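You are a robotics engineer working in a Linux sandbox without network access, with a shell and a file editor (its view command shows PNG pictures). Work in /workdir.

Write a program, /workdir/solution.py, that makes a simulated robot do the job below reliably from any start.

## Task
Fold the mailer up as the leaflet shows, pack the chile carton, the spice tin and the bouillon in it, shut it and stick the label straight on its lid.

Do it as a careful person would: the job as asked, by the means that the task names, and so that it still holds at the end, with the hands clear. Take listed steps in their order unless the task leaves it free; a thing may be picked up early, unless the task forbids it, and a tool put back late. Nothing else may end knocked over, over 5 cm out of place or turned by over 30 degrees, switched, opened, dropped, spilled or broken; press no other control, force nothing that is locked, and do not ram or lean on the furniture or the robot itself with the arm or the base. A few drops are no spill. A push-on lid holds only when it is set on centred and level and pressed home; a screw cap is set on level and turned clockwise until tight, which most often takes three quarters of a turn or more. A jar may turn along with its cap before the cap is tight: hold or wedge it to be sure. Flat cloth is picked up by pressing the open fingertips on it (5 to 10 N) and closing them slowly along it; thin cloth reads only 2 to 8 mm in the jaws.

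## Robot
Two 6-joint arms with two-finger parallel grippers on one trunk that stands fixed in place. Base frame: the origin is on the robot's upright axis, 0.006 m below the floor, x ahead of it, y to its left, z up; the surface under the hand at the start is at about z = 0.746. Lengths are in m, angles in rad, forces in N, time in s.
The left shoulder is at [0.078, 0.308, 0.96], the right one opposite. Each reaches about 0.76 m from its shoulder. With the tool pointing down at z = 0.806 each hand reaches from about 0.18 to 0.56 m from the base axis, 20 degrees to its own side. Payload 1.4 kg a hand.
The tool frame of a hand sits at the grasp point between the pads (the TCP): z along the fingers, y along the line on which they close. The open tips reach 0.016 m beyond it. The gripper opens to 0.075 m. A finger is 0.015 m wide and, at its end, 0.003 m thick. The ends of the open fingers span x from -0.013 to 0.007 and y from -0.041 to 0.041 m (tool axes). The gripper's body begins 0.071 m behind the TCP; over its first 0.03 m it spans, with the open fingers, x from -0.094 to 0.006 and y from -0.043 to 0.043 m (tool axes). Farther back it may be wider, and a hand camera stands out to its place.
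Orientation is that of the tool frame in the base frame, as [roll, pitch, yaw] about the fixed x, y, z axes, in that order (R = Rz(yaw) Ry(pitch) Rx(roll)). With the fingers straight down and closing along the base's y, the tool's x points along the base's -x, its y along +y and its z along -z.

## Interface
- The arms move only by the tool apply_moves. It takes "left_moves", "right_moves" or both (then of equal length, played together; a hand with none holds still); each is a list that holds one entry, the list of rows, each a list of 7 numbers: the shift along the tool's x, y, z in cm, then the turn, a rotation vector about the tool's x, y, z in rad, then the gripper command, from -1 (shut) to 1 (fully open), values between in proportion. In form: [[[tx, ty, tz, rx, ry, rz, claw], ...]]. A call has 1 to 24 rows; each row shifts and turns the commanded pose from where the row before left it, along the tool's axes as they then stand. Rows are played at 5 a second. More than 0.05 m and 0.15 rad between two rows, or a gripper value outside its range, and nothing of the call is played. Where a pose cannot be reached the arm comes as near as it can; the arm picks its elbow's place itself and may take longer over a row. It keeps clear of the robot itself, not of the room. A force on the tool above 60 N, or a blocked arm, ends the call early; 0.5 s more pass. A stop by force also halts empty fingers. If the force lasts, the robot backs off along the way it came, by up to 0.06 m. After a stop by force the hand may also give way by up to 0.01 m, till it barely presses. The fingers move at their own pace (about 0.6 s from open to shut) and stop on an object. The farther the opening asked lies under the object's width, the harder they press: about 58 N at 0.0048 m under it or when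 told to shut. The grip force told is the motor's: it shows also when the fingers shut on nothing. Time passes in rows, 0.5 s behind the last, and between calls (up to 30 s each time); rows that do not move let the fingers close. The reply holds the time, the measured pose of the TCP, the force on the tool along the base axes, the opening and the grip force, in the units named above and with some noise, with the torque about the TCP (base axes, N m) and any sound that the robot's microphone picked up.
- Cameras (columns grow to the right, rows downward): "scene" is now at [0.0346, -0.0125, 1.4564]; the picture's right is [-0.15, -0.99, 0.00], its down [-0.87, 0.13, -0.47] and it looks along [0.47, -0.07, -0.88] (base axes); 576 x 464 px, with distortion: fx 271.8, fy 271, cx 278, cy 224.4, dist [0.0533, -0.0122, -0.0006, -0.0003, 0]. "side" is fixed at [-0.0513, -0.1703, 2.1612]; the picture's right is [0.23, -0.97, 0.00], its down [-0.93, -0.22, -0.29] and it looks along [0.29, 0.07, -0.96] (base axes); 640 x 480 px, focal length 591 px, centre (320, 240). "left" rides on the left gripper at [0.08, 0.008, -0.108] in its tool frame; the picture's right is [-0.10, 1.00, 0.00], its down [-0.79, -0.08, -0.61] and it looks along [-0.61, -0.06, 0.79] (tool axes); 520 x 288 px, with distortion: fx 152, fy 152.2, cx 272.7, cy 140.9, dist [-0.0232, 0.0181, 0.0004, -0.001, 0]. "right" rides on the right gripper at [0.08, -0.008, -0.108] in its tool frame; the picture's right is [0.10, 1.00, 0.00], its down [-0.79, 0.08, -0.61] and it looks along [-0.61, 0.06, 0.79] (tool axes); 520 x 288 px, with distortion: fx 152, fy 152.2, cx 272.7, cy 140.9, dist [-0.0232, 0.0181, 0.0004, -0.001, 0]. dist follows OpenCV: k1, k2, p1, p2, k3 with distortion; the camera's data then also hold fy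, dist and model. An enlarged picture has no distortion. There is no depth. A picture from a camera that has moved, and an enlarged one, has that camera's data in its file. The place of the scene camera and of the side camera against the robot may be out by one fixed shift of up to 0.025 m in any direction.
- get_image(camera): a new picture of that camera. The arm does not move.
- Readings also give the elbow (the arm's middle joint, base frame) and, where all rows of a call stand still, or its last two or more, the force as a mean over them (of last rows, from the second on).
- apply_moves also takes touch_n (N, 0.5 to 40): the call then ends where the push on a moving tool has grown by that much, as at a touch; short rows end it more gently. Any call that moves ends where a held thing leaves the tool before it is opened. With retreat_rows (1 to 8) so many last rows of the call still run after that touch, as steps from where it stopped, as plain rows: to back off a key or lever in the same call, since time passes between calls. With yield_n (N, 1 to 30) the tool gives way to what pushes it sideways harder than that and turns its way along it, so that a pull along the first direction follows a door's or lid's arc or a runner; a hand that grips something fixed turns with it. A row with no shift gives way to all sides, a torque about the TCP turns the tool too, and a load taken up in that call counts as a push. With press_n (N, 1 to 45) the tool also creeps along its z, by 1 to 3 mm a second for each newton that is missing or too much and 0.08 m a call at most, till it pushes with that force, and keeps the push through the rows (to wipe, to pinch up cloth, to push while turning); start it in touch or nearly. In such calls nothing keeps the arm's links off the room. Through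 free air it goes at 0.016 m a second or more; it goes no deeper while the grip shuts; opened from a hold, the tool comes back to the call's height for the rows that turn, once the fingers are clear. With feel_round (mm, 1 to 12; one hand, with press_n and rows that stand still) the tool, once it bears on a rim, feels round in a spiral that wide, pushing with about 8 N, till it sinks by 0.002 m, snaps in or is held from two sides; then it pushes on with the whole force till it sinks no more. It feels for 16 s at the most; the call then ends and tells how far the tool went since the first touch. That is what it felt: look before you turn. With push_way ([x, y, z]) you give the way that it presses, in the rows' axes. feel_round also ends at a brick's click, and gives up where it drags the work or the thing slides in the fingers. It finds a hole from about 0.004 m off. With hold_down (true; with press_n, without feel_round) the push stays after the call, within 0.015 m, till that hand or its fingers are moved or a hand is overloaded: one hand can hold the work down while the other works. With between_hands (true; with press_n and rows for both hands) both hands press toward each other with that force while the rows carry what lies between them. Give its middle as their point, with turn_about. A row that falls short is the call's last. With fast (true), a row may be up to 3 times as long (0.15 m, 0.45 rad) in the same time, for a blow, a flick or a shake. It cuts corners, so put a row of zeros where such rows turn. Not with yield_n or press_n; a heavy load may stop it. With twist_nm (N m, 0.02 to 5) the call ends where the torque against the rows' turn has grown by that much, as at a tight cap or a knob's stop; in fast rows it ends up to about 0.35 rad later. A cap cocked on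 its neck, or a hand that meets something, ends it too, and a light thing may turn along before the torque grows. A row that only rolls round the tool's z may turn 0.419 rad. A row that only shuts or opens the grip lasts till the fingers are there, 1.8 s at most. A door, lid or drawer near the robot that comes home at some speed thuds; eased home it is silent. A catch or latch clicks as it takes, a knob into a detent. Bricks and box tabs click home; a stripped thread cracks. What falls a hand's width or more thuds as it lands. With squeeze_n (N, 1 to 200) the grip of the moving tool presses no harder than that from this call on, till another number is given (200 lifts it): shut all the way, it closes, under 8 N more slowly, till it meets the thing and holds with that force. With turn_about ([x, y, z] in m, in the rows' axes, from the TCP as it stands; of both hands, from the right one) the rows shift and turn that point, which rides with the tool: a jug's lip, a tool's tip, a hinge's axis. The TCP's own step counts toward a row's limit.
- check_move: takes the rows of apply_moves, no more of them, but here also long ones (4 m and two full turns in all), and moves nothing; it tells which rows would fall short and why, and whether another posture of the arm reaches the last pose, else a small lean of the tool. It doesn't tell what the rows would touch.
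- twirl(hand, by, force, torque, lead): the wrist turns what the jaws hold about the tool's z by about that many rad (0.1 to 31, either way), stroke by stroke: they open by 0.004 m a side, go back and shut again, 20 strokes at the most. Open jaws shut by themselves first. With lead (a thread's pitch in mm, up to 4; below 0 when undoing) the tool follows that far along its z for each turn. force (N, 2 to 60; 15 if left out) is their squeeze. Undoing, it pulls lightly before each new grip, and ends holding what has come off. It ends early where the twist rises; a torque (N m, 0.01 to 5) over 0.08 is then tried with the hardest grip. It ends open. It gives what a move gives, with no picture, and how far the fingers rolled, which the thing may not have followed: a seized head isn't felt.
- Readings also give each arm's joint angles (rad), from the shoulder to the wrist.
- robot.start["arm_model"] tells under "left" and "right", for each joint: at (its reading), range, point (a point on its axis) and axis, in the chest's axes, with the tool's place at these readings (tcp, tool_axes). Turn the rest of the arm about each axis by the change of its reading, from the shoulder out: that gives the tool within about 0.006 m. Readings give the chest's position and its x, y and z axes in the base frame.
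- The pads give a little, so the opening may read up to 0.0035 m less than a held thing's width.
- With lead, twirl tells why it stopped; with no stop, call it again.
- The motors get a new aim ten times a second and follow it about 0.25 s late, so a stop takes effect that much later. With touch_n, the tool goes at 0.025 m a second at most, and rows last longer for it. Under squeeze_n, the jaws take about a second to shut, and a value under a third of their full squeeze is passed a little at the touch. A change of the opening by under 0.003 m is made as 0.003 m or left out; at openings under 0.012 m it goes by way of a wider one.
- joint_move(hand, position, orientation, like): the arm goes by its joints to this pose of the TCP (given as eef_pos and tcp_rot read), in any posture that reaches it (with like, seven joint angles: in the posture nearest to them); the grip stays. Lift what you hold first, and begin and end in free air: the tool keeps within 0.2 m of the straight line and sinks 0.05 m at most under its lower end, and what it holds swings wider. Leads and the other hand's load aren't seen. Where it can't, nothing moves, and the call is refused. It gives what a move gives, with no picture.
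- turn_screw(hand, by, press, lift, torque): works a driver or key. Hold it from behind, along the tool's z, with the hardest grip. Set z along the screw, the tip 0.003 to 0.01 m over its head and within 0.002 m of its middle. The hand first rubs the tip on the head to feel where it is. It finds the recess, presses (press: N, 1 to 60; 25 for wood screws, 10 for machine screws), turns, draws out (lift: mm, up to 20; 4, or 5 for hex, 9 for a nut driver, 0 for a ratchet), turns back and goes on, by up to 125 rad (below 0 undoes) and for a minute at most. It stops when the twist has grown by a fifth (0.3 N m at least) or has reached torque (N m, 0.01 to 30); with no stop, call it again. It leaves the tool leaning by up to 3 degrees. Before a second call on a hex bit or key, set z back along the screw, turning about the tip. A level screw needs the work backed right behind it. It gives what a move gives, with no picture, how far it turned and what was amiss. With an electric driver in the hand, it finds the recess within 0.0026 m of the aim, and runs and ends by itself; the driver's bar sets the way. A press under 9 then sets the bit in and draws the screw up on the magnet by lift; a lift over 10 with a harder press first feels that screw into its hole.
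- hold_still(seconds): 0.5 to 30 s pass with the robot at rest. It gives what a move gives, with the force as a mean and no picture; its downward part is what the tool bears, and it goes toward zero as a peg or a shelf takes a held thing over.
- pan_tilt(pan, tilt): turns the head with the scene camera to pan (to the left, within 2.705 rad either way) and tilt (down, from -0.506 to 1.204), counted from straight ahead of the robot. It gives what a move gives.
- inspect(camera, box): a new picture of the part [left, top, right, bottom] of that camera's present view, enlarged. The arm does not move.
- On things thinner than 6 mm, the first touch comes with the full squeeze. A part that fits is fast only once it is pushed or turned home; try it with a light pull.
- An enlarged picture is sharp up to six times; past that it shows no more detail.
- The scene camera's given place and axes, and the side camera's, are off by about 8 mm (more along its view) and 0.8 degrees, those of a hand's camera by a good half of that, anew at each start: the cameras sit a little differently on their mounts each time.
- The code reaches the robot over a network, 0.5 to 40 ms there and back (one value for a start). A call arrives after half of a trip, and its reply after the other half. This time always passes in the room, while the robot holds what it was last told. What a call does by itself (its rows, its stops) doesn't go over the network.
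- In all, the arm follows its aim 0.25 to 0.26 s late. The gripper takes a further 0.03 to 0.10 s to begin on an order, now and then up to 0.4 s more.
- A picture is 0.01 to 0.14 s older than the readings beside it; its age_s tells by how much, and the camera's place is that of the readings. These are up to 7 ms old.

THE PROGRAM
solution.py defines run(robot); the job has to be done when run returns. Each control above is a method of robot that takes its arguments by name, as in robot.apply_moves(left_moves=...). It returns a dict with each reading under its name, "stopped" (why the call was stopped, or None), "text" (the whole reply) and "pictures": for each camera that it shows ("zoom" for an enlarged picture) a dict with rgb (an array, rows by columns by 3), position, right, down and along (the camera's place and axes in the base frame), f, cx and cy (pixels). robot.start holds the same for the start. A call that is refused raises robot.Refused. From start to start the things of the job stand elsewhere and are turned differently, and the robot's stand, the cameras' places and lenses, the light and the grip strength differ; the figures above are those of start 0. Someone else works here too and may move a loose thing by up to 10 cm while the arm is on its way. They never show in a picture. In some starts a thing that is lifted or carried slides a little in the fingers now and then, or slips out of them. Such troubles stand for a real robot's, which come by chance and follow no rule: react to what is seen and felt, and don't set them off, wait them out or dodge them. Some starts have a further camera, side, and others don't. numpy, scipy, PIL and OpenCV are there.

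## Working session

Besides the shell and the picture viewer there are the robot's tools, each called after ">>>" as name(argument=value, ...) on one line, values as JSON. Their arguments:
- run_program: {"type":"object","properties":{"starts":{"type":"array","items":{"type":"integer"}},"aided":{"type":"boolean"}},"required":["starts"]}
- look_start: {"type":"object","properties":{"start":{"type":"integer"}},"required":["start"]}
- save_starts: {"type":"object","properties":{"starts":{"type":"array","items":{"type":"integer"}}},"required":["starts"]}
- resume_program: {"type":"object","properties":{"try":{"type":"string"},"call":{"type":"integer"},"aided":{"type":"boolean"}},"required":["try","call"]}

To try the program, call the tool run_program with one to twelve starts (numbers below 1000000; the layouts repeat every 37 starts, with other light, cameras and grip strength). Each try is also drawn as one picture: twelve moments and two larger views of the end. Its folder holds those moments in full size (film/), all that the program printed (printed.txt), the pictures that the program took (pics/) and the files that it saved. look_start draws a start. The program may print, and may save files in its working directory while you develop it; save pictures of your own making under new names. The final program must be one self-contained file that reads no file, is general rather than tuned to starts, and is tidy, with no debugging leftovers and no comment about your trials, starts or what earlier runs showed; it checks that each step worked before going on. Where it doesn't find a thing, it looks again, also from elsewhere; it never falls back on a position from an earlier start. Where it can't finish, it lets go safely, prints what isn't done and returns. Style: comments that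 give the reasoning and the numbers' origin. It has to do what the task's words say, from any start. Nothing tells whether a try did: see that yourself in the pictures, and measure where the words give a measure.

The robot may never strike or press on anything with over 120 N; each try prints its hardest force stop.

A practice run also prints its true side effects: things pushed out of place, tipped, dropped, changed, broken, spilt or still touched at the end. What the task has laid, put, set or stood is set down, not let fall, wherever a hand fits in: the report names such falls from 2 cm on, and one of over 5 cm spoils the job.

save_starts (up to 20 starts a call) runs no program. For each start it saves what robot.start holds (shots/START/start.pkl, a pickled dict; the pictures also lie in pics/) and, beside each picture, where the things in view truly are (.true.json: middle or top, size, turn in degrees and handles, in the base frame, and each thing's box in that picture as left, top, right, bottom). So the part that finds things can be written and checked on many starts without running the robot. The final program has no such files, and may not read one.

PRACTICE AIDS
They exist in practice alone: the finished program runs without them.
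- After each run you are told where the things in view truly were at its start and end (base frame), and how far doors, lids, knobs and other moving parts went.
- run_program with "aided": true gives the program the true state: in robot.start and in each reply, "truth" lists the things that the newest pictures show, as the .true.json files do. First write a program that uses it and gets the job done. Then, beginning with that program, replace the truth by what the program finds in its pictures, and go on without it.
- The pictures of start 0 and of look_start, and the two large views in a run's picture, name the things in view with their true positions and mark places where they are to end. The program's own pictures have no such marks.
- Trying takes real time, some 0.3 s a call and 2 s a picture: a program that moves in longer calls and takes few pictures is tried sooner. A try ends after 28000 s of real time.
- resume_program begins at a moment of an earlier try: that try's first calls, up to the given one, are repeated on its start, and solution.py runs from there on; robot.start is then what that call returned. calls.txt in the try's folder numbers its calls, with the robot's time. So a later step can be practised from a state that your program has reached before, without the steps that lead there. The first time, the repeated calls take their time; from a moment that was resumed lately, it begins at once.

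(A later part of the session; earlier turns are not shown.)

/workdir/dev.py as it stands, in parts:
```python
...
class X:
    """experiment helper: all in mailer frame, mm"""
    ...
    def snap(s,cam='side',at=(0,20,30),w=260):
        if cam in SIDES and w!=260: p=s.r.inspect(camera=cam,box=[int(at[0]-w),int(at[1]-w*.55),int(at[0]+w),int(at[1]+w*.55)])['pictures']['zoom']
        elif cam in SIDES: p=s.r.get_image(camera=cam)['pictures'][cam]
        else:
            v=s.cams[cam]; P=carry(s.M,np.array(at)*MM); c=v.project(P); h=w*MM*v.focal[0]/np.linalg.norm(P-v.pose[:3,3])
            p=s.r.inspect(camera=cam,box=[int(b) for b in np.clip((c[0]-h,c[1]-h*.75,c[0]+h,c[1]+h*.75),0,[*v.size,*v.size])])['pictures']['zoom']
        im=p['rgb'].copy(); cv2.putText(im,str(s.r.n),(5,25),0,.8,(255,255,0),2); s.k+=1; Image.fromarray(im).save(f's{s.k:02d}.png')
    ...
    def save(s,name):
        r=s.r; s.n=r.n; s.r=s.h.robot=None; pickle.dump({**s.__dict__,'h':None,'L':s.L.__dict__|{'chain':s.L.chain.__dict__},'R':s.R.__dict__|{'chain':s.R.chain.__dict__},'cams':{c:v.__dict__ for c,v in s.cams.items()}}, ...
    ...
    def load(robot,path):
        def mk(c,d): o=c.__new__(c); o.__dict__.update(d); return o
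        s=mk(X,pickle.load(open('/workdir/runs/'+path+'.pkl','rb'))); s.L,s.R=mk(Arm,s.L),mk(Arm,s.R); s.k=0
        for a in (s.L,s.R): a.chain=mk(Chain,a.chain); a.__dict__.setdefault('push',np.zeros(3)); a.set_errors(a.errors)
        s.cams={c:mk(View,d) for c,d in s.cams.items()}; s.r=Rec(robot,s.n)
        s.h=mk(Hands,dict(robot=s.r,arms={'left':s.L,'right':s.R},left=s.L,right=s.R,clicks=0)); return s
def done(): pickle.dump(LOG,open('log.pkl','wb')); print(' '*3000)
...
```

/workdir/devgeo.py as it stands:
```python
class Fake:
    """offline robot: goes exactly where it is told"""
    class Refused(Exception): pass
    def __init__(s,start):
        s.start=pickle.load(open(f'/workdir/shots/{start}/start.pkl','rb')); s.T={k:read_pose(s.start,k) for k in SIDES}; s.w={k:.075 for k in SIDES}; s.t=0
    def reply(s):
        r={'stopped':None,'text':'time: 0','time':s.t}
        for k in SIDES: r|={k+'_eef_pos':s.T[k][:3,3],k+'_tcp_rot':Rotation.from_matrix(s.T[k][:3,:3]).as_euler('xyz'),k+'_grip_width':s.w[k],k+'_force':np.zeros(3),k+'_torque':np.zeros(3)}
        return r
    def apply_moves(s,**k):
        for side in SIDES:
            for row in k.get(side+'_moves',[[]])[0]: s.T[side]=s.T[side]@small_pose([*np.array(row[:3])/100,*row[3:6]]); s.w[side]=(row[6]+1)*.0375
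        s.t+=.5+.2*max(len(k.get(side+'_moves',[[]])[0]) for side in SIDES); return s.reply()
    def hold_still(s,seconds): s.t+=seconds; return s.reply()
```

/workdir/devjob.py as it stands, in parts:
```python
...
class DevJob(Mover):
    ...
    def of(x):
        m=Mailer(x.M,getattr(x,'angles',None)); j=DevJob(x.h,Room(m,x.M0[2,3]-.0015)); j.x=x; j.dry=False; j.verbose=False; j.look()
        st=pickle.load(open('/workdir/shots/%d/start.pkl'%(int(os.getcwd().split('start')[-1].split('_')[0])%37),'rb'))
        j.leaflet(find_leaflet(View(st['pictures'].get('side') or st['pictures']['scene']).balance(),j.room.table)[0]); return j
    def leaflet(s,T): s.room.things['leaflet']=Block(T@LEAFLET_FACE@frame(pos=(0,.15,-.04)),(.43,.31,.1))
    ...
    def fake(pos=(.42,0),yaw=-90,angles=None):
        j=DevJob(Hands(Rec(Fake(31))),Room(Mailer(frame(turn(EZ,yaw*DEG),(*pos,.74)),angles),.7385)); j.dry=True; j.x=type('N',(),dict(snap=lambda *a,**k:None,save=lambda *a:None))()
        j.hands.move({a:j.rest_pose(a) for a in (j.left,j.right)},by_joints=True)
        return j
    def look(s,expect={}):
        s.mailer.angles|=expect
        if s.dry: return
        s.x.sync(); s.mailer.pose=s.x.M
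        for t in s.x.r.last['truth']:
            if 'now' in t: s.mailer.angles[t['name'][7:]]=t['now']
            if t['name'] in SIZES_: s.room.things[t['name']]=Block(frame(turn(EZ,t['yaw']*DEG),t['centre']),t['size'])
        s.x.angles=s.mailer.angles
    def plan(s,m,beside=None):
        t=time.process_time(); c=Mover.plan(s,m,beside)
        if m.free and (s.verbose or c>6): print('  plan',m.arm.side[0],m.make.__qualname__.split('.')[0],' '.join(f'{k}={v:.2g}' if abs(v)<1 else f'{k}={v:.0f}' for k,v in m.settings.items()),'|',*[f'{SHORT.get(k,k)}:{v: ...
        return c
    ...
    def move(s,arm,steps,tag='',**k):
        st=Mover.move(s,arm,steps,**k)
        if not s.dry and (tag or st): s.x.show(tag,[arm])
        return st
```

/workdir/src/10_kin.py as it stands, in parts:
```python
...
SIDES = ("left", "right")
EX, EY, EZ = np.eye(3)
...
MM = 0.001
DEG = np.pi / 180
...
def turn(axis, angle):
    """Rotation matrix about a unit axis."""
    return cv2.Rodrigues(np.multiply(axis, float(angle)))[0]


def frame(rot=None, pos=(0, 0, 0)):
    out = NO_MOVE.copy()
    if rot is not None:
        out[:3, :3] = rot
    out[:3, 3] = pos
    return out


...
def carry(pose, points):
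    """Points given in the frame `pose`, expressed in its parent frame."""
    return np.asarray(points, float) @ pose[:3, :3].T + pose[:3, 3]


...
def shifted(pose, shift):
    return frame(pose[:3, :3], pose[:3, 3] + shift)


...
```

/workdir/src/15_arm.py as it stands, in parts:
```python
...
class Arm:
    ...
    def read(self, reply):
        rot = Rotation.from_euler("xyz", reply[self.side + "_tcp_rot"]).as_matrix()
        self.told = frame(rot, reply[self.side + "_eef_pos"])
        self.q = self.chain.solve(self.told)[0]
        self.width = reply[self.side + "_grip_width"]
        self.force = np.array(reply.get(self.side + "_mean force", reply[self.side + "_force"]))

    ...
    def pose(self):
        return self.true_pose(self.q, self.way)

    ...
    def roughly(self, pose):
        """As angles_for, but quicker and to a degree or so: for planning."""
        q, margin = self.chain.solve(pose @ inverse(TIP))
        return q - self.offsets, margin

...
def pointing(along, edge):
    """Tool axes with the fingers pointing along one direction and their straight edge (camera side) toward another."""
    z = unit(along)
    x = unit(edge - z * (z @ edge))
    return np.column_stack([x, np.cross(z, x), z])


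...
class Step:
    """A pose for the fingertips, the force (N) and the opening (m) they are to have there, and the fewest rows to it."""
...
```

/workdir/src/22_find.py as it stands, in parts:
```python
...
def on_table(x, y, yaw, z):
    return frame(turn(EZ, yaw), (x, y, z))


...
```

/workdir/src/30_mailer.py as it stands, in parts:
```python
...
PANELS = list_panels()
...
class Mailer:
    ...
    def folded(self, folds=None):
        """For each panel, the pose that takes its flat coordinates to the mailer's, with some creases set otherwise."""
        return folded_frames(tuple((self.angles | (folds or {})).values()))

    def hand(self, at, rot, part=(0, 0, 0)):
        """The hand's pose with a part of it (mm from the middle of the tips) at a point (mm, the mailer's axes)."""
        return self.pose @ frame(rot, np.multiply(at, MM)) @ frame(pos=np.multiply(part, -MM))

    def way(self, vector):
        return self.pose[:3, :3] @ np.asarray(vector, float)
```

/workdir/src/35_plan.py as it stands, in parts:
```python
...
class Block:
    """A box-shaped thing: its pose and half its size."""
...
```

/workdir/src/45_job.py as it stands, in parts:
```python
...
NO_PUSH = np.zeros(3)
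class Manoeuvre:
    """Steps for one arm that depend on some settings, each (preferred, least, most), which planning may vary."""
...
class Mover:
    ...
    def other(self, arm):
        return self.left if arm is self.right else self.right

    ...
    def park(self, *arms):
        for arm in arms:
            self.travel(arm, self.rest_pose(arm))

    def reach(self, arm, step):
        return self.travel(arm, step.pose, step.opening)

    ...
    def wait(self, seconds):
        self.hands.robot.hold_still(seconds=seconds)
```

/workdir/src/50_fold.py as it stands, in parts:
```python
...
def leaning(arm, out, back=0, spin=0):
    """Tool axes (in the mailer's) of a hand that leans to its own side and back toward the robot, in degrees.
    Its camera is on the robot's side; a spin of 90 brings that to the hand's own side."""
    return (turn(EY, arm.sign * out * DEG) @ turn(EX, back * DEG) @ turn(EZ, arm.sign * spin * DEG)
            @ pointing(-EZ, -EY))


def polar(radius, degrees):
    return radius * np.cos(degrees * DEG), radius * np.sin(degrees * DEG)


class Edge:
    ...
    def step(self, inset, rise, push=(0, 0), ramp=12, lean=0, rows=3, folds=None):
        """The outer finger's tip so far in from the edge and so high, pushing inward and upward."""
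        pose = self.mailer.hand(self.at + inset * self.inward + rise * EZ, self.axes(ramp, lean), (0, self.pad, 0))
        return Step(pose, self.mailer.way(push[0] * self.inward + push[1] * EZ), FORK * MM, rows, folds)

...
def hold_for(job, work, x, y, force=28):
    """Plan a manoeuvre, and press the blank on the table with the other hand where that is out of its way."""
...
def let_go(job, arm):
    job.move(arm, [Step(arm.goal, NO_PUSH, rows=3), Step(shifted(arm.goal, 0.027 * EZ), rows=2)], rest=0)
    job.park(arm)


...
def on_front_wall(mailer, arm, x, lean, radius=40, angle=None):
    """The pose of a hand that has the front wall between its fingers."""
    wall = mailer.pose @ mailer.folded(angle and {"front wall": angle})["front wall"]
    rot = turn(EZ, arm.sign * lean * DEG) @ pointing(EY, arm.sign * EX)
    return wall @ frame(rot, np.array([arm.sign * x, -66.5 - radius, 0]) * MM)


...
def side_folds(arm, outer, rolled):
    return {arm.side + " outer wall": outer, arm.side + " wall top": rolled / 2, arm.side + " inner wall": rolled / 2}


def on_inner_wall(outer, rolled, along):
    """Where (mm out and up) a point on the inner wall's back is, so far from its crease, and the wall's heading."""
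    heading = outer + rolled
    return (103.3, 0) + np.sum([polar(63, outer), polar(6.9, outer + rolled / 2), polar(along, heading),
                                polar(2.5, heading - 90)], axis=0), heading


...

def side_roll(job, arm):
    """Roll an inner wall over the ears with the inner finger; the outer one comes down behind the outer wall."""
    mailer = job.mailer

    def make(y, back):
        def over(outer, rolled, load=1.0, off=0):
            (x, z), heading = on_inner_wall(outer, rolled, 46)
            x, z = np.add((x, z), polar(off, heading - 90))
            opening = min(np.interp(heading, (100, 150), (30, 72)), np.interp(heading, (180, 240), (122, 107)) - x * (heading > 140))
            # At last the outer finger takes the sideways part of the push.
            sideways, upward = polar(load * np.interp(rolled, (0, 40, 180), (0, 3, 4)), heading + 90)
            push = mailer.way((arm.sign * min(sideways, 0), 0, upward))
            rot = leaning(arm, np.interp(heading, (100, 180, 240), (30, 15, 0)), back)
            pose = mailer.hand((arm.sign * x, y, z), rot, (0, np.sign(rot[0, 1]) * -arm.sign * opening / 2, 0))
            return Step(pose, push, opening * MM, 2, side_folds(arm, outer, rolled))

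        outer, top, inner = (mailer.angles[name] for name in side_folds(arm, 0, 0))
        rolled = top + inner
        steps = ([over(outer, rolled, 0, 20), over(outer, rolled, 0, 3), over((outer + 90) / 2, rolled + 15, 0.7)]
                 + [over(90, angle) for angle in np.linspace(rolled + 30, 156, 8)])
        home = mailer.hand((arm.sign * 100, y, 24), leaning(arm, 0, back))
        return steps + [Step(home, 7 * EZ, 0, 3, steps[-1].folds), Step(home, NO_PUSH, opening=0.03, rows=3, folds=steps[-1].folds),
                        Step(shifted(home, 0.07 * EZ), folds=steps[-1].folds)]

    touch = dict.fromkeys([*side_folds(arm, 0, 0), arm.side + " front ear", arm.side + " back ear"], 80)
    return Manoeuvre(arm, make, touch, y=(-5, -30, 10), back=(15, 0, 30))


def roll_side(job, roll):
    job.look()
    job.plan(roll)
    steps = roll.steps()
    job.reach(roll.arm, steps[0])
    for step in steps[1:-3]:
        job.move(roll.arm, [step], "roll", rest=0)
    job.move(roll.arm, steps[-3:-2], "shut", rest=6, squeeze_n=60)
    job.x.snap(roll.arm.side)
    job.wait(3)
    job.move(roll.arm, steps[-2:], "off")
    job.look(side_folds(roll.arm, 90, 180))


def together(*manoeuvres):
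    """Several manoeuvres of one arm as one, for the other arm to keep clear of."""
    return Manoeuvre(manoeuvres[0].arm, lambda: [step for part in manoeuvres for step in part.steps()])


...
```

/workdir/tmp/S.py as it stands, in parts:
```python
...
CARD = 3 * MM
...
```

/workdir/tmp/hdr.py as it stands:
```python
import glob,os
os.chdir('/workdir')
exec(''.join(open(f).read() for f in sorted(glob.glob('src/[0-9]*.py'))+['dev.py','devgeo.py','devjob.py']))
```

```bash
cd /workdir && python3 - <<'E'
p='src/50_fold.py'; s=open(p).read()
a=s.index("def side_roll"); b=s.index("def together")
s=s[:a]+'''def side_roll(job, arm):
    """Roll an inner wall over the ears with the inner finger; the outer one comes down behind the outer wall."""
    mailer = job.mailer

    def make(y, back):
        def finger(x, z, out, opening, which):
            rot = leaning(arm, out, back)
            return mailer.hand((arm.sign * x, y, z), rot, (0, np.sign(rot[0, 1]) * arm.sign * which * opening / 2, 0))

        def over(outer, rolled, load=1.0, off=0):
            (x, z), heading = on_inner_wall(outer, rolled, np.interp(rolled, (110, 156), (46, 56)))
            x, z = np.add((x, z), polar(off, heading - 90))
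            opening = min(np.interp(heading, (100, 150), (30, 72)), np.interp(heading, (180, 240), (122, 107)) - x * (heading > 140))
            # At last the outer finger takes the sideways part of the push.
            sideways, upward = polar(load * np.interp(rolled, (0, 40, 180), (0, 2.5, 3.5)), heading + 90)
            return Step(finger(x, z, np.interp(heading, (100, 180, 240), (30, 15, 3)), opening, -1),
                        mailer.way((arm.sign * min(sideways, 0), 0, upward)), opening * MM, 2, side_folds(arm, outer, rolled))

        def behind(outer):
            x, z = np.add((103.3, 0), polar(54, outer - 3))
            return Step(finger(x, z, 42, 56, 1), NO_PUSH, 0.056, 2, side_folds(arm, outer, rolled))

        outer, top, inner = (mailer.angles[name] for name in side_folds(arm, 0, 0))
        rolled = top + inner
        if rolled < 45:
            steps = [over(outer, rolled, 0, 20), over(outer, rolled, 0, 3), over((outer + 90) / 2, rolled + 15, 0.7)]
        else:       # it has sprung open again, and would now run into the ears if the outer wall were not set up first
            steps = [behind(angle) for angle in np.linspace(outer - 12, 92, 4)]
        steps += [over(90, angle) for angle in np.linspace(max(rolled, 30), 156, 8)]
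        return steps + [Step(finger(100, z, 0, 0, 0), NO_PUSH, 0.03, 3, side_folds(arm, 90, 180)) for z in (12, 90)]

    touch = dict.fromkeys([*side_folds(arm, 0, 0), arm.side + " front ear", arm.side + " back ear"], 80)
    return Manoeuvre(arm, make, touch, y=(-5, -30, 10), back=(15, 0, 30))


def roll_side(job, roll):
    arm = roll.arm
    job.look()
    job.plan(roll)
    steps = roll.steps()
    job.reach(arm, steps[0])
    job.move(arm, steps[1:-2], "roll", rest=0)
    # The tabs jam on the floor 20 mm short of their slots. Pulling up and rocking the hand lifts them along.
    for out in (6, -4, 9, -6, 12):
        rocked = steps[-2].pose[:3, 3], turn(job.mailer.way(EY), arm.sign * out * DEG) @ steps[-2].pose[:3, :3]
        job.move(arm, [Step(frame(*rocked[::-1]), 11 * EZ, 0, 3)], "shut", rest=6, squeeze_n=200)
        if arm.width < 0.012:
            break
    job.move(arm, [Step(steps[-2].pose, -8 * EZ, rows=3)], "down", rest=10)
    job.move(arm, steps[-2:], "off")
    job.look(side_folds(arm, 90, 180))


def side_press(job, arm):
    """Press on a rolled wall's top to drive its tabs home."""
    def make(out, back, spin):
        above, on = (job.mailer.hand((arm.sign * 98, 0, z), leaning(arm, out, back, spin)) for z in (90, 66))
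        return [Step(above, opening=0.03), Step(on, rows=4)]

    return Manoeuvre(arm, make, dict.fromkeys(PANELS, 10), out=(0, -10, 20), back=(0, -3, 3), spin=(90, 60, 120))


'''+s[b:]
open(p,'w').write(s)
E
cat > exp/f8.py <<'E'
def run(robot):
    x=X.load(robot,'042_start31/sides'); j=DevJob.of(x); A=j.mailer.angles; m=j.mailer
    for arm in (j.left,j.right):
        if arm is j.right:
            roll=side_roll(j,arm); hold_for(j,roll,(0,-60,60),(0,-35,35),26); roll_side(j,roll); let_go(j,j.left)
        p=side_press(j,arm); j.plan(p); st=p.steps(); j.reach(arm,st[0]); j.move(arm,st[1:],'on'); c=j.hands.clicks
        for F in (6,12,18,24,30):
            j.move(arm,[Step(arm.goal,-F*EZ,rows=2)],f'press {F}',rest=3)
            if j.hands.clicks>c: break
        j.move(arm,[Step(arm.goal,NO_PUSH,rows=3),st[0]],'off'); j.look(); j.park(arm)
    x.save('sides'); x.snap(w=150); x.snap('scene',w=180)
    done()
E
./mk exp/f8.py
```

```text
(no output)
```

>>> resume_program(try="042_start31", call=232, aided=true)

```text
start 31: the program ran to its end; ended at 708 s after 36 calls; force stops 0; side effects: kit box right side is still touched; kit box right roll is still touched; kit box right inner is still touched; picture: runs/043_start31/film.png
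truly, at the start (base frame, m): mailer middle [0.431, -0.006, 0.738], turned -78.0 degrees; chile carton middle [0.421, 0.431, 0.745], turned -58.0 degrees; mailer inside top [0.435, -0.005, 0.739], turned -78.0 degrees; spice tin middle [0.374, 0.313, 0.745], turned -20.0 degrees; bouillon middle [0.228, -0.37, 0.744], turned -90.0 degrees; label middle [0.389, -0.405, 0.811], turned -94.0 degrees; mailer right front ear middle [0.362, -0.152, 0.738], turned to -0.0 degrees (shut 90.0, open 0.0); mailer right outer wall middle [0.458, -0.138, 0.738], turned to 0.0 degrees (shut 90.0, open 0.0); mailer right wall top middle [0.465, -0.172, 0.738], turned to 0.0 degrees (shut 90.0, open 0.0); mailer right inner wall middle [0.472, -0.206, 0.738], turned to 0.0 degrees (shut 90.0, open 0.0); mailer front wall middle [0.335, -0.025, 0.738], turned to 0.0 degrees (shut 90.0, open 0.0); mailer left front ear middle [0.31, 0.102, 0.738], turned to -0.0 degrees (shut 90.0, open 0.0); mailer left wall top middle [0.397, 0.161, 0.738], turned to 0.0 degrees (shut 90.0, open 0.0); mailer left inner wall middle [0.39, 0.194, 0.738], turned to 0.0 degrees (shut 90.0, open 0.0); mailer left outer wall middle [0.404, 0.126, 0.738], turned to 0.0 degrees (shut 90.0, open 0.0); mailer right back ear middle [0.552, -0.114, 0.738], turned to 0.0 degrees (shut 90.0, open 0.0)
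truly, at the end (base frame, m): mailer middle [0.256, -0.363, 0.832], turned -76.0 degrees; chile carton middle [0.421, 0.431, 0.745], turned -58.0 degrees; mailer inside top [0.26, -0.362, 0.832], turned -76.0 degrees; spice tin middle [0.374, 0.313, 0.745], turned -20.0 degrees; bouillon middle [0.228, -0.37, 0.744], turned -90.0 degrees; label middle [0.389, -0.405, 0.811], turned -94.0 degrees; mailer right inner wall middle [0.289, -0.392, 0.967], turned to 111.7 degrees (shut 90.0, open 0.0); mailer right wall top middle [0.29, -0.421, 0.974], turned to -8.7 degrees (shut 90.0, open 0.0); mailer right outer wall middle [0.281, -0.425, 0.941], turned to 46.2 degrees (shut 90.0, open 0.0); mailer right front ear middle [0.241, -0.398, 0.935], turned to 94.9 degrees (shut 90.0, open 0.0); mailer right back ear middle [0.32, -0.402, 0.919], turned to 89.6 degrees (shut 90.0, open 0.0); mailer right lid wing middle [0.386, -0.343, 0.975], turned to -0.7 degrees (shut 90.0, open 0.0); mailer front wall middle [0.196, -0.335, 0.868], turned to 86.1 degrees (shut 90.0, open 0.0); mailer back wall middle [0.332, -0.343, 0.833], turned to 80.5 degrees (shut 90.0, open 0.0); mailer lid middle [0.367, -0.271, 0.887], turned to -0.9 degrees (shut 90.0, open 0.0); mailer left front ear middle [0.209, -0.272, 0.785], turned to 88.7 degrees (shut 90.0, open 0.0)
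truly, parts that move: mailer right front ear turns from 90 (shut) to 0 (open) degrees: -0 at the start, -0 to 145.8 on the way, 94.9 at the end; mailer right outer wall turns from 90 (shut) to 0 (open) degrees: 0 at the start, 0 to 87.5 on the way, 46.2 at the end; mailer right wall top turns from 90 (shut) to 0 (open) degrees: 0 at the start, -8.7 to 65.3 on the way, -8.7 at the end; mailer right inner wall turns from 90 (shut) to 0 (open) degrees: 0 at the start, 0 to 111.7 on the way, 111.7 at the end; mailer front wall turns from 90 (shut) to 0 (open) degrees: 0 at the start, 0 to 90.5 on the way, 86.1 at the end; mailer left front ear turns from 90 (shut) to 0 (open) degrees: -0 at the start, -0 to 93.9 on the way, 88.7 at the end; mailer left wall top turns from 90 (shut) to 0 (open) degrees: 0 at the start, 0 to 98.6 on the way, 69.5 at the end; mailer left inner wall turns from 90 (shut) to 0 (open) degrees: 0 at the start, 0 to 112.6 on the way, 59.9 at the end
```

```bash
cd /workdir && W=130 ./last 3 | head -80
```

```text
runs/043_start31
234 on l[-98 0 66] e[-2 1 1] F[-1 0 2] M[385, 23, 738]/-88/0 F89 B87 lid-1.6 Lfe90 Lbe90 Lo90 Lt70 Li109 Lw10
235 press 6 l[-98 0 66] e[-2 0 0] F[0 0 8] 
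236 press 12 l[-98 0 66] e[-1 -1 -1] F[ 2 2 16] 
237 press 18 l[-98 0 66] e[-1 -1 -2] F[ 0 1 20] 
238 press 24 l[-98 0 66] e[-2 -4 -5] F[ 1 2 26] 
239 press 30 l[-98 0 66] e[-2 -5 -9] F[ 1 2 29] 
240 off l[-98 0 90] e[-2 1 3] F[ 0 0 -1] 
244 hold l[ -3 -16 3] e[ -9 -9 -11] F[ 1 1 26] M[384, 23, 738]/-88/0 Rfe95 Rbe89 Ro47
247 roll r[89 -5 13] e[ 1 -1 25] F[ 2 -7 25] w59.2/56 M[385, 23, 738]/-88/0 F90 Rfe112 Rbe102 Ro75 Rt8.5 Ri109
248 shut r[100 -5 12] e[-8 0 28] F[ 0 -6 8] w59.2/56 Rfe90 Rbe88 Ro71
249 shut r[100 -5 12] e[-11 2 27] F[ 3 -7 7] w59.2/55 B90 Rfe92 Rbe110 Ro79
250 shut r[100 -5 12] e[-6 1 29] F[ 2 -7 10] w59.2/55 Rfe88 Rbe88 Ro68
251 shut r[100 -5 12] e[-16 1 27] F[ 5 -8 7] w59.2/56 F86 B92 Lo86 Li74 Rfe91 Rbe125 Ro83 Rt4.7
252 shut r[100 -5 12] e[-4 0 29] F[ 3 -8 10] w59.2/54 B86 Li63 Rfe88 Rbe88 Ro65 Rt7.1 Ri110
253 down r[100 -5 12] e[-8 1 25] F[ 2 -9 28] w59.2/55 F90 B90 Rfe113 Rbe113 Ro77
254 off r[100 -5 90] e[ -9 -1 -35] F[ -3 2 -17] w59.2/55 M[384, 23, 745]/-88/4 F87 B88 Rfe97 Rbe104 Ro72
258 on r[98 0 66] e[-6 7 3] F[-1 3 4] w59.2/54 M[329, -108, 767]/26/20 B92 Rfe95 Rbe152 Ro86 Rt-2.5 Rw-2.2
259 press 6 r[98 0 66] e[-7 6 1] F[-1 5 9] w59.2/55 M[329, -107, 766]/27/19 
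260 press 12 r[98 0 66] e[-7 8 -4] F[ 0 7 14] w59.2/55 M[330, -106, 761]/27/17 
261 press 18 r[98 0 66] e[ -8 9 -14] F[-1 10 16] w59.4/56 M[330, -105, 756]/28/15 lid-4.2
262 press 24 r[98 0 66] e[ -7 8 -17] F[ 2 6 21] w59.4/56 M[330, -104, 755]/28/15 Ro87 Ri109
263 press 30 r[98 0 66] e[ -5 7 -20] F[ 4 5 26] w59.4/56 M[330, -105, 753]/28/13 lid-6.4
264 off r[98 0 90] e[-6 12 -1] F[ 0 2 -2] w59.4/56 M[337, -106, 776]/30/18 B90 lid-1.8 Rbe90 Ro80 Rw-0.7
 travel r 32 
CHECKPOINT sides 266
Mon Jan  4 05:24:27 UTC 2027
```

```bash
cd /workdir && python3 - <<'E'
p='src/50_fold.py'; s=open(p).read()
s=s.replace("np.interp(heading, (180, 240), (122, 107)) - x * (heading > 140))","np.interp(heading, (180, 215), (122 if fresh else 107, 107)) - x * (heading > 140))")
s=s.replace("        if rolled < 45:\n","        fresh = rolled < 45\n        if fresh:\n")
s=s.replace('''    job.move(arm, [Step(steps[-2].pose, -8 * EZ, rows=3)], "down", rest=10)
    job.move(arm, steps[-2:], "off")
''','''    if arm.width < 0.012:
        clicks = job.hands.clicks
        for squeeze, force in ((200, 20), (30, 20), (20, 20), (12, 20)):
            job.move(arm, [Step(steps[-2].pose, -force * EZ, rows=3)], f"down {squeeze}", rest=6, squeeze_n=squeeze)
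            if job.hands.clicks > clicks:
                break
    job.move(arm, [Step(step.pose, NO_PUSH, arm.width + 0.02, 3) for step in steps[-2:]], "off")
''')
open(p,'w').write(s)
E
cat > exp/f8.py <<'E'
def run(robot):
    x=X.load(robot,'041_start31/side2'); j=DevJob.of(x); A=j.mailer.angles; m=j.mailer
    for arm in (j.left,j.right):
        roll=side_roll(j,arm); hold_for(j,roll,(0,-60,60),(0,-35,35),26); roll_side(j,roll); j.park(arm); let_go(j,j.other(arm))
    x.save('sides'); x.snap(w=150); x.snap('scene',w=180)
    done()
E
./mk exp/f8.py
```

```text
(no output)
```

>>> resume_program(try="041_start31", call=199, aided=true)

```text
start 31: the program ran to its end; ended at 620 s after 33 calls; force stops 0; side effects: none; picture: runs/044_start31/film.png
truly, at the start (base frame, m): mailer middle [0.431, -0.006, 0.738], turned -78.0 degrees; chile carton middle [0.421, 0.431, 0.745], turned -58.0 degrees; mailer inside top [0.435, -0.005, 0.739], turned -78.0 degrees; spice tin middle [0.374, 0.313, 0.745], turned -20.0 degrees; bouillon middle [0.228, -0.37, 0.744], turned -90.0 degrees; label middle [0.389, -0.405, 0.811], turned -94.0 degrees; mailer right front ear middle [0.362, -0.152, 0.738], turned to -0.0 degrees (shut 90.0, open 0.0); mailer right outer wall middle [0.458, -0.138, 0.738], turned to 0.0 degrees (shut 90.0, open 0.0); mailer right wall top middle [0.465, -0.172, 0.738], turned to 0.0 degrees (shut 90.0, open 0.0); mailer right inner wall middle [0.472, -0.206, 0.738], turned to 0.0 degrees (shut 90.0, open 0.0); mailer front wall middle [0.335, -0.025, 0.738], turned to 0.0 degrees (shut 90.0, open 0.0); mailer left front ear middle [0.31, 0.102, 0.738], turned to -0.0 degrees (shut 90.0, open 0.0); mailer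 left wall top middle [0.397, 0.161, 0.738], turned to 0.0 degrees (shut 90.0, open 0.0); mailer left inner wall middle [0.39, 0.194, 0.738], turned to 0.0 degrees (shut 90.0, open 0.0); mailer left outer wall middle [0.404, 0.126, 0.738], turned to 0.0 degrees (shut 90.0, open 0.0); mailer right back ear middle [0.552, -0.114, 0.738], turned to 0.0 degrees (shut 90.0, open 0.0)
truly, at the end (base frame, m): mailer middle [0.388, 0.026, 0.738], turned -86.0 degrees; chile carton middle [0.421, 0.431, 0.745], turned -58.0 degrees; mailer inside top [0.392, 0.026, 0.739], turned -86.0 degrees; spice tin middle [0.374, 0.313, 0.745], turned -20.0 degrees; bouillon middle [0.228, -0.37, 0.744], turned -90.0 degrees; label middle [0.389, -0.405, 0.811], turned -94.0 degrees; label feeder middle [0.422, -0.408, 0.774], turned -94.0 degrees; mailer left lid wing middle [0.445, 0.145, 0.868], turned to 10.3 degrees (shut 90.0, open 0.0); mailer left wall top middle [0.381, 0.126, 0.802], turned to 79.9 degrees (shut 90.0, open 0.0); mailer left front ear middle [0.344, 0.123, 0.769], turned to 89.6 degrees (shut 90.0, open 0.0); mailer left outer wall middle [0.381, 0.129, 0.77], turned to 89.6 degrees (shut 90.0, open 0.0); mailer left inner wall middle [0.381, 0.122, 0.771], turned to 99.4 degrees (shut 90.0, open 0.0); mailer left back ear middle [0.418, 0.128, 0.769], turned to 89.6 degrees (shut 90.0, open 0.0); mailer right lid wing middle [0.464, -0.085, 0.867], turned to 0.8 degrees (shut 90.0, open 0.0); mailer right wall top middle [0.394, -0.074, 0.802], turned to 79.4 degrees (shut 90.0, open 0.0); mailer tuck flap middle [0.459, 0.031, 0.959], turned to 1.4 degrees (shut 90.0, open 0.0)
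truly, parts that move: mailer right front ear turns from 90 (shut) to 0 (open) degrees: -0 at the start, -0 to 93.2 on the way, 89.6 at the end; mailer right outer wall turns from 90 (shut) to 0 (open) degrees: 0 at the start, 0 to 90.3 on the way, 89.6 at the end; mailer right wall top turns from 90 (shut) to 0 (open) degrees: 0 at the start, 0 to 79.4 on the way, 79.4 at the end; mailer right inner wall turns from 90 (shut) to 0 (open) degrees: 0 at the start, 0 to 110.4 on the way, 99.9 at the end; mailer front wall turns from 90 (shut) to 0 (open) degrees: 0 at the start, 0 to 88.8 on the way, 88.8 at the end; mailer left front ear turns from 90 (shut) to 0 (open) degrees: -0 at the start, -0 to 93.9 on the way, 89.6 at the end; mailer left wall top turns from 90 (shut) to 0 (open) degrees: 0 at the start, 0 to 98.5 on the way, 79.9 at the end; mailer left inner wall turns from 90 (shut) to 0 (open) degrees: 0 at the start, 0 to 110.8 on the way, 99.4 at the end
```

```bash
cd /workdir && W=130 ./last 3 | head -80
```

```text
runs/044_start31
202 hold r[-13 -18 3] e[10 -8 -9] F[ 3 -3 31] M[383, 23, 738]/-88/0 F86 B86 Lfe94 Lbe89 Lo48 Lt1.3 Rfe89 Rbe89 Ro52 Ri46
204 roll l[-89 -9 13] e[ 2 -2 0] F[-1 -2 3] F87 Lfe92 Lo90 Lt98 Li54
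205 shut l[-100 -9 12] e[5 1 3] F[ 1 1 -9] w19.7/50 Lfe90 Lt83 Li85
206 shut l[-100 -9 12] e[6 0 4] F[-7 -3 -6] w18.8/45 M[384, 23, 738]/-88/0 Lfe92 Lbe92 Lt77 Li92
207 shut l[-100 -9 12] e[-2 1 6] F[10 3 -3] w11.0/56 M[387, 26, 739]/-86/1 Lfe90 Lbe90 Lt68 Li111
208 down 200 l[-100 -9 12] e[-3 -6 -1] F[-1 -2 23] w8.7/43 M[387, 26, 738]/-86/0 Lt73 Li107
209 down 30 l[-100 -9 12] e[-4 -6 -1] F[ 0 -2 24] w8.7/29 
210 down 20 l[-100 -9 12] e[-4 -6 -1] F[ 0 -2 23] w9.0/24 Lt74 Li106
 !! 211 apply_moves heard: click, click
211 down 12 l[-100 -9 12] e[-4 -5 -2] F[ 0 -1 22] w9.3/12 Lt80 Li101
212 off l[-100 -9 90] e[-4 3 0] F[ 0 0 -1] Li99 Lw10
218 hold l[ 9 -18 3] e[ -8 -12 -12] F[-1 1 26] B87
221 roll r[89 -6 13] e[-2 -2 -3] F[-1 -1 3] Ro88 Rt69 Ri86
222 shut r[100 -6 12] e[-2 -2 -3] F[ -7 5 -10] w9.3/56 M[388, 26, 738]/-86/0 Ro90 Ri110
223 down 200 r[100 -6 12] e[ 2 -4 -6] F[ 2 -3 22] w8.4/54 Rt73 Ri107
224 down 30 r[100 -6 12] e[ 2 -4 -6] F[ 1 -3 23] w8.7/29 
225 down 20 r[100 -6 12] e[ 2 -4 -6] F[ 2 -3 23] w8.7/24 Rt74 Ri106
226 down 12 r[100 -6 12] e[ 2 -4 -7] F[ 1 -2 22] w9.0/13 Rt79 Ri101
 !! 227 apply_moves heard: click, click
227 off r[100 -6 90] e[ 0 4 -4] F[ 0 0 -1] Ri100
CHECKPOINT sides 230
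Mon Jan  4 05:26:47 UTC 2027
```

```bash
cd /workdir
cat > tmp/lay.py <<'E'
import json,glob
def layout(s):
    th={}
    for f in glob.glob(f'/workdir/shots/{s}/pics/*.true.json'):
        for t in json.load(open(f))['things']: th[t['name']]=t
    return th
E
cat > tmp/t.py <<'E'
exec(open('/workdir/tmp/hdr.py').read()); exec(open('tmp/lay.py').read())
j=DevJob.fake()
for s in range(37):
    th=layout(s); o=[]
    for n,arm in (('chile carton',j.left),('spice tin',j.left),('bouillon',j.right)):
        if n not in th: o.append(n[0]+'?'); continue
        t=th[n]; ok=[]
        for b in range(-40,50,5):
            if max(arm.roughly(frame(turn(EZ,(t['yaw']+f)*DEG)@turn(EY,b*DEG)@pointing(-EZ,EX),t['centre']))[1] for f in (0,180))>.08: ok.append(b)
        o.append(f"{n[0]}({t['centre'][0]*100:.0f},{t['centre'][1]*100:.0f},{t['yaw']:.0f})"+('' if 25 in ok or 30 in ok else f' **{ok[:1]+ok[-1:]}'))
    print(s,*o,*[f"{k}({th[n]['centre'][0]*100:.0f},{th[n]['centre'][1]*100:.0f},{th[n]['yaw']:.0f})" for n,k in (('mailer','M'),('label','l')) if n in th])
print({n:th[n]['size'] for n in th if 'size' in th[n] and 'mailer ' not in n})
print({tuple(layout(s)[n]['size']) for s in range(37) for n in ('chile carton','spice tin','bouillon','label') if n in layout(s)})
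E
python3 tmp/t.py
```

```text
0 c(68,14,-46) **[45, 45] s(43,32,124) b(21,-44,-178) M(34,-6,-79) l(46,-35,-117)
1 c(59,37,-75) s(38,31,1) b(38,-32,-140) M(35,2,-116) l(54,-41,-105)
2 c(45,32,68) s(38,44,-30) b(22,-29,-83) M(30,4,-84) l(35,-32,-75)
3 c(39,35,133) s(46,2,75) b(23,-52,-138) M(26,-16,-106) l(37,-45,-81)
4 c(52,20,-83) s(41,16,-115) b(31,-47,-2) M(45,-16,-106) l(44,-49,-89)
5 c(23,24,-124) s(44,12,58) b(21,-38,74) M(24,-9,-95) l(46,-38,-76)
6 c(58,22,132) s(36,41,123) b(56,-26,-155) M(34,-3,-97) l(52,-38,-121)
7 c(31,29,145) s(39,20,-5) b(33,-42,-73) M(36,-11,-80) l(45,-48,-96)
8 c(56,26,-10) s(43,36,-42) b(23,-30,14) **[-40, 20] M(34,5,-93) l(49,-24,-65)
9 c(36,33,-97) s(56,40,26) b(37,-31,11) M(33,1,-109) l(47,-35,-92)
10 c(34,25,-41) s(67,29,4) b(22,-36,109) M(48,-0,151) l(38,-41,-105)
11 c(50,28,-67) s(27,28,-158) b(55,-43,-12) M(34,-5,-64) l(74,-38,-74)
12 c(33,50,-8) s(44,47,109) b(37,-16,-34) M(44,19,134) l(51,-27,-93)
13 c(37,18,69) s(56,20,-110) b(22,-50,-68) M(40,-14,-71) l(41,-50,-74)
14 c(35,18,-92) s(29,31,-123) b(22,-36,101) M(27,-7,-66) l(28,-51,-77)
15 c(48,40,-113) s(34,44,120) b(35,-27,-3) M(47,-3,-25) l(46,-41,-74)
16 c(44,42,-131) s(62,31,166) b(43,-32,159) M(37,10,-95) l(57,-25,-108)
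17 c(71,32,-65) **[] s(52,32,-147) b(46,-50,-79) M(48,-3,-47) l(36,-31,-115)
18 c(55,39,-94) s(45,27,-118) b(46,-36,106) M(35,-2,-84) l(55,-28,-57)
19 c(70,24,44) **[] s(46,34,-64) b(26,-25,8) M(32,5,-109) l(45,-30,-80)
20 c(58,41,165) s(33,44,135) b(50,-16,3) M(35,15,-115) l(52,-30,-114)
21 c(59,25,72) s(36,8,-148) b(28,-53,30) M(47,-18,-35) l(37,-60,-93)
22 c(48,43,-169) s(26,36,-70) b(32,-11,106) M(41,10,-90) l(46,-33,-73)
23 c(56,24,-11) s(42,33,-164) b(32,-38,-107) M(36,-2,-105) l(44,-40,-66)
24 c(57,18,-31) s(26,21,45) b(38,-41,141) M(39,-3,-95) l(48,-47,-101)
25 c(51,42,38) s(31,48,11) b(41,-33,-95) M(30,16,-76) l(55,-16,-40)
26 c(57,32,170) s(33,29,146) b(27,-21,60) M(36,-2,-47) l(24,-36,-98)
27 c(38,29,-136) s(25,35,-120) b(31,-38,141) M(27,3,-79) l(50,-35,-113)
28 c(32,37,85) s(23,26,162) **[-40, 20] b(24,-26,-97) M(31,-3,-51) l(42,-36,-48)
29 c(55,37,168) s(21,48,72) b(28,-38,140) M(34,15,-108) l(50,-29,-67)
30 c(47,16,95) s(48,33,149) b(25,-40,-151) M(34,-9,-83) l(43,-41,-102)
31 c(42,43,-58) s(37,31,-20) b(23,-37,-90) M(43,-1,-78) l(39,-40,-94)
32 c(63,13,-86) **[] s(35,29,87) b(22,-40,-75) M(24,-3,-110) l(34,-43,-117)
33 c(30,57,-107) s(22,40,-86) b(30,-21,1) M(26,11,-87) l(45,-10,-102)
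34 c(26,40,169) s(36,30,112) b(28,-26,-102) M(27,0,-124) l(42,-33,-126)
35 c(52,23,-115) s(32,19,25) b(53,-42,47) M(32,-8,-129) l(34,-52,-81)
36 c(31,49,40) s(33,35,-178) b(34,-31,-44) M(36,6,-86) l(48,-37,-69)
{'mailer': [0.206, 0.133, 0.003], 'chile carton': [0.095, 0.052, 0.018], 'spice tin': [0.075, 0.048, 0.017], 'bouillon': [0.07, 0.046, 0.016], 'label': [0.07, 0.1, 0.0]}
{(0.07, 0.1, 0.0), (0.07, 0.046, 0.016), (0.095, 0.052, 0.018), (0.075, 0.048, 0.017)}
```

```bash
cd /workdir && cat > src/55_pack.py <<'E'
# ------------------------------------------------------------------- packing

# Each pack's size (m), and where it is to lie (mm along the mailer's x): side by side, a fingertip apart, and
# 10 mm clear of where the lid's wings come down.
PACKS = {"chile carton": ((0.095, 0.052, 0.018), -53), "spice tin": ((0.075, 0.048, 0.017), 2),
         "bouillon": ((0.07, 0.046, 0.016), 56)}


def pack_grip(name, back):
    """The hand's pose in a pack's frame. It leans back, or the fingers' slanting edge would meet the open lid."""
    return frame(turn(EY, back * DEG) @ pointing(-EZ, EX), (0, 0, 5.5 * MM - PACKS[name][0][2] / 2))


def pack_pick(job, arm, name, flip):
    def make(back):
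        at = job.room.things[name].pose @ frame(turn(EZ, flip)) @ pack_grip(name, back)
        return [Step(shifted(at, 0.05 * EZ), opening=0.075), Step(at, rows=4), Step(shifted(at, 0.1 * EZ))]

    return Manoeuvre(arm, make, {name: 40}, back=(29, 26, 46))


def pack_place(job, arm, name, back):
    (_, width, height), x = PACKS[name]

    def make(lean):
        def at(x, z, lean):
            """The fingers are thick at the height of the rim: beside a wall they lean away from it."""
            tilt = -np.sign(x) * lean * DEG
            middle = (x * MM, 4 * MM, z * MM + (CARD + height + width * abs(tilt)) / 2)
            return job.mailer.pose @ frame(turn(EY, tilt) @ turn(EZ, -np.pi / 2), middle) @ pack_grip(name, back)

        aside = 9 * (abs(x) < 20)
        return [Step(at(0.5 * x + aside, 90, lean)), Step(at(0.9 * x + aside, 24, lean)), Step(at(x + aside, 3, lean), rows=3),
                Step(at(x, -1, lean), rows=3), Step(at(x, -1, lean), opening=width + 0.005, rows=3),
                Step(at(0.9 * x, 24, lean), rows=3), Step(at(0.5 * x, 90, lean))]

    return Manoeuvre(arm, make, dict.fromkeys(PACKS, 60), lean=(0, 0, 16))


def pack(job, name):
    job.look()
    pick = min((pack_pick(job, arm, name, flip) for arm in (job.left, job.right) for flip in (0, np.pi)), key=job.plan)
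    arm, steps = pick.arm, pick.steps()
    job.reach(arm, steps[0])
    job.move(arm, steps[1:2], "at")
    job.hands.grip({arm: 0}, rows=7, squeeze_n=9)
    job.move(arm, steps[2:], "up")
    del job.room.things[name]
    place = pack_place(job, arm, name, pick.settings["back"])
    job.plan(place)
    steps = place.steps()
    job.reach(arm, steps[0])
    job.move(arm, steps[1:4], "in")
    job.move(arm, steps[4:5], "open")
    job.move(arm, steps[5:], "out")
    job.park(arm)


E
cat > src/60_lid.py <<'E'
# ------------------------------------------------------------------- the lid

def grip_side_for(job, work):
    """Plan a manoeuvre, and hold the packed box by its side wall with the other hand."""
    arm = job.other(work.arm)

    def make(y, back):
        above, on = (job.mailer.hand((arm.sign * 100, y, z), leaning(arm, 0, back)) for z in (85, 28))
        return [Step(above, opening=0.03), Step(on), Step(on, -15 * EZ, 0.009)]

    grip = Manoeuvre(arm, make, dict.fromkeys([*side_folds(arm, 0, 0), arm.side + " front ear", arm.side + " back ear"], 80),
                     y=(-25, -35, 0), back=(15, 0, 35))
    job.plan(work)
    job.plan(grip, beside=work.steps())
    steps = grip.steps()
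    job.reach(arm, steps[0])
    job.move(arm, steps[1:2], rest=0)
    job.hands.grip({arm: 0}, rows=6, squeeze_n=35)
    job.move(arm, [Step(arm.pose, steps[2].push, rows=3)], "hold")


def release(job, arm):
    job.move(arm, [Step(arm.goal, NO_PUSH, rows=3), Step(arm.goal, opening=0.03, rows=4), Step(shifted(arm.goal, 0.06 * EZ))], rest=0)
    job.park(arm)


def wing_push(job, arm):
    """Push a wing round low down, where the lid gives least."""
    mailer, name = job.mailer, arm.side + " lid wing"

    def make(out, back, spin, last_out, last_back, last_spin):
        def behind(angle, load=0.0, off=0):
            folds = {name: angle, "lid": mailer.angles["lid"] + 15 * load * np.cos(angle * DEG)}
            wing = mailer.folded(folds)[name]
            at = carry(wing, np.array([arm.sign * 132, 188, -6]) * MM) / MM
            share = np.clip(angle / 160, 0, 1)
            rot = leaning(arm, *np.dot((1 - share, share), [(out, back, spin), (last_out, last_back, last_spin)]))
            return Step(mailer.hand(at, rot, (0, 0, off)), mailer.way(3 * load * wing[:3, 2]), 0, folds=folds | {name: max(angle, now)})

        now = mailer.angles[name]
        return ([behind(now - 25, off=45), behind(now - 25)] + [behind(angle, 1) for angle in np.linspace(now + 15, 165, 7)]
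                + [behind(125, 0.4), behind(80), behind(75, off=45)])

    leans = {"out": (55, 20, 85), "back": (0, -25, 45), "spin": (0, -90, 130)}
    return Manoeuvre(arm, make, {name: 12}, **leans, **{"last_" + key: value for key, value in leans.items()})


def fold_wing(job, push):
    job.look()
    job.plan(push)
    steps = push.steps()
    job.reach(push.arm, steps[0])
    for step in steps[1:-3]:
        job.move(push.arm, [step], "wing", rest=0)
    job.wait(8)
    job.move(push.arm, steps[-3:], "off")
    job.look({push.arm.side + " lid wing": 92})


def flap_turn(job, arm):
    """Take the tuck flap between the fingers and turn it: a push would fold the lid instead."""
    mailer = job.mailer

    def make(x, lean, give):
        def at(angle, radius=30, load=0):
            folds = {"tuck flap": angle, "lid": mailer.angles["lid"] - give * load}
            rot = turn(EZ, -arm.sign * lean * DEG) @ pointing(-EY, arm.sign * EX)
            pose = mailer.pose @ mailer.folded(folds)["tuck flap"] @ frame(rot, np.array([arm.sign * x, 259 + radius, 0]) * MM)
            return Step(pose, mailer.way((2.2 + give / 13) * load * EY), folds=folds)

        now = mailer.angles["tuck flap"]
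        steps = [at(now, 80), at(now)] + [at(angle, load=1) for angle in np.linspace(now + 30, 115, 4)] + [at(64), at(64), at(64, 80)]
        steps[0].opening, steps[2].opening, steps[-2].opening, steps[-2].rows = 0.06, 0, 0.04, 4
        return steps

    return Manoeuvre(arm, make, {"tuck flap": 70}, x=(20, -20, 60), lean=(20, 0, 60), give=(10, 0, 22))


def fold_flap(job, turning):
    arm = turning.arm
    job.look()
    job.plan(turning)
    steps = turning.steps()
    job.reach(arm, steps[0])
    job.move(arm, steps[1:2], "at")
    job.hands.grip({arm: 0}, rows=6, squeeze_n=30)
    for step in steps[2:-3]:
        job.move(arm, [step], "flap")
    job.wait(5)
    job.move(arm, steps[-3:], "off")
    job.look({"tuck flap": 63})


def fold_lid_flaps(job):
    for arm in (job.left, job.right):
        tasks = [(fold_wing, wing_push(job, arm))] + [(fold_flap, flap_turn(job, arm))] * (arm is job.right)
        job.look()
        for _, manoeuvre in tasks:
            job.plan(manoeuvre)
        grip_side_for(job, together(*(manoeuvre for _, manoeuvre in tasks)))
        for task, manoeuvre in tasks:
            task(job, manoeuvre)
        job.park(arm)
        release(job, job.other(arm))


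E
cat > tmp/t.py <<'E'
exec(open('/workdir/tmp/hdr.py').read()); exec(open('tmp/lay.py').read())
A={'front wall':87,'back wall':87}
for s in SIDES: A|={s+' front ear':90,s+' back ear':90,s+' outer wall':90,s+' wall top':80,s+' inner wall':100}
j=DevJob.fake((.388,.026),-86,A); th=layout(31)
for n in PACKS: t=th[n]; j.room.things[n]=Block(frame(turn(EZ,t['yaw']*DEG),t['centre']),t['size'])
j.leaflet(on_table(.56,-.4,-97*DEG,.74)); j.verbose=False
for n in PACKS: pack(j,n)
j.verbose=True
fold_lid_flaps(j)
E
python3 tmp/t.py | cut -c1-150 | head -50
```

```text
  plan r pack_pick back=46 | table:2 reach:1207 (0s)
  plan r pack_pick back=26 | reach:2068 (0s)
  plan l pack_pick back=26 | reach:133 (0s)
  plan r pack_pick back=26 | reach:1013 (0s)
  plan r pack_pick back=37 | plate:27 reach:887 (0s)
  plan l pack_pick back=26 | plate:57 reach:1385 (0s)
  plan l pack_pick back=46 | plate:9 arm:11 table:2 reach:103 (0s)
  plan r pack_pick back=26 | reach:39 (0s)
  plan l wing_push out=55 back=0 spin=0 last_out=55 last_back=26 last_spin=44 | (2s)
  plan r grip_side_for y=-33 back=23 | (1s)
  plan l wing_push out=55 back=0 spin=0 last_out=55 last_back=26 last_spin=44 | (1s)
  plan r wing_push out=55 back=0 spin=0 last_out=55 last_back=26 last_spin=44 | (1s)
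  plan r flap_turn x=13 lean=60 give=22 | reach:9 (2s)
  plan l grip_side_for y=-17 back=28 | Lw:18 pushing plate:10 (4s)
  plan r wing_push out=55 back=0 spin=0 last_out=55 last_back=26 last_spin=44 | (1s)
  plan r flap_turn x=-9 lean=57 give=22 | reach:6 (2s)
```

```bash
cd /workdir && python3 - <<'E'
p='src/60_lid.py'; s=open(p).read()
a=s.index("def grip_side_for"); b=s.index("    job.plan(work)")
s=s[:a]+'''def grip_front_for(job, work):
    """Plan a manoeuvre, and hold the packed box by its front wall with the other hand."""
    arm = job.other(work.arm)

    def make(x, lean):
        above, on = (on_front_wall(job.mailer, arm, x, lean, radius) for radius in (85, 36))
        return [Step(above, opening=0.03), Step(on), Step(on, -15 * EZ, 0.003)]

    grip = Manoeuvre(arm, make, {"front wall": 50}, x=(25, 0, 55), lean=(20, 0, 38))
'''+s[b:]
s=s.replace("grip_side_for","grip_front_for")
open(p,'w').write(s)
E
cat > tmp/box.py <<'E'
exec(open('/workdir/tmp/hdr.py').read()); exec(open('tmp/lay.py').read())
A={'front wall':87,'back wall':87}
for s in SIDES: A|={s+' front ear':90,s+' back ear':90,s+' outer wall':90,s+' wall top':80,s+' inner wall':100}
E
cat > tmp/t.py <<'E'
exec(open('tmp/box.py').read())
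for pos in ((.388,.026),(.37,.15),(.37,-.05),(.42,.05)):
  j=DevJob.fake(pos,-88,A); j.verbose=True
  for arm in (j.left,j.right):
    m=flap_turn(j,arm); j.plan(m)
    if pos[0]==.388:
        for st in m.steps()[:6:5]: print(*arm.roughly(st.pose))
print(arm.chain.limits.T)
E
python3 tmp/t.py | cut -c1-150 | head -50
```

```text
  plan l flap_turn x=-20 lean=39 give=22 | reach:18 (2s)
[ 0.4689  0.8441  0.4892  1.4725  0.9599 -0.9416] 0.0034704954099549212
[ 0.7115  0.6936  2.4139 -1.5367  1.6323 -1.5708] -0.0008155199393662382
  plan r flap_turn x=-17 lean=49 give=22 | reach:6 (2s)
[ 0.5163  0.8501  0.5608  1.2806  0.8192 -0.8855] 0.08404178337108181
[ 0.7093  0.7305  2.2951 -1.4548  1.3935 -1.5709] 0.08106546378070356
  plan l flap_turn x=60 lean=60 give=22 | reach:48 (2s)
  plan r flap_turn x=20 lean=56 give=18 | (1s)
  plan l flap_turn x=-18 lean=44 give=22 | reach:3 (1s)
  plan r flap_turn x=-20 lean=34 give=22 | reach:30 (2s)
  plan l flap_turn x=-20 lean=50 give=22 | reach:14 (2s)
  plan r flap_turn x=20 lean=58 give=21 | (1s)
[[-2.5831 -1.5359  0.0349 -1.5359  0.0349 -2.0595]
 [ 3.0194  2.0595  3.0543  1.5359  3.1067  2.0595]]
```

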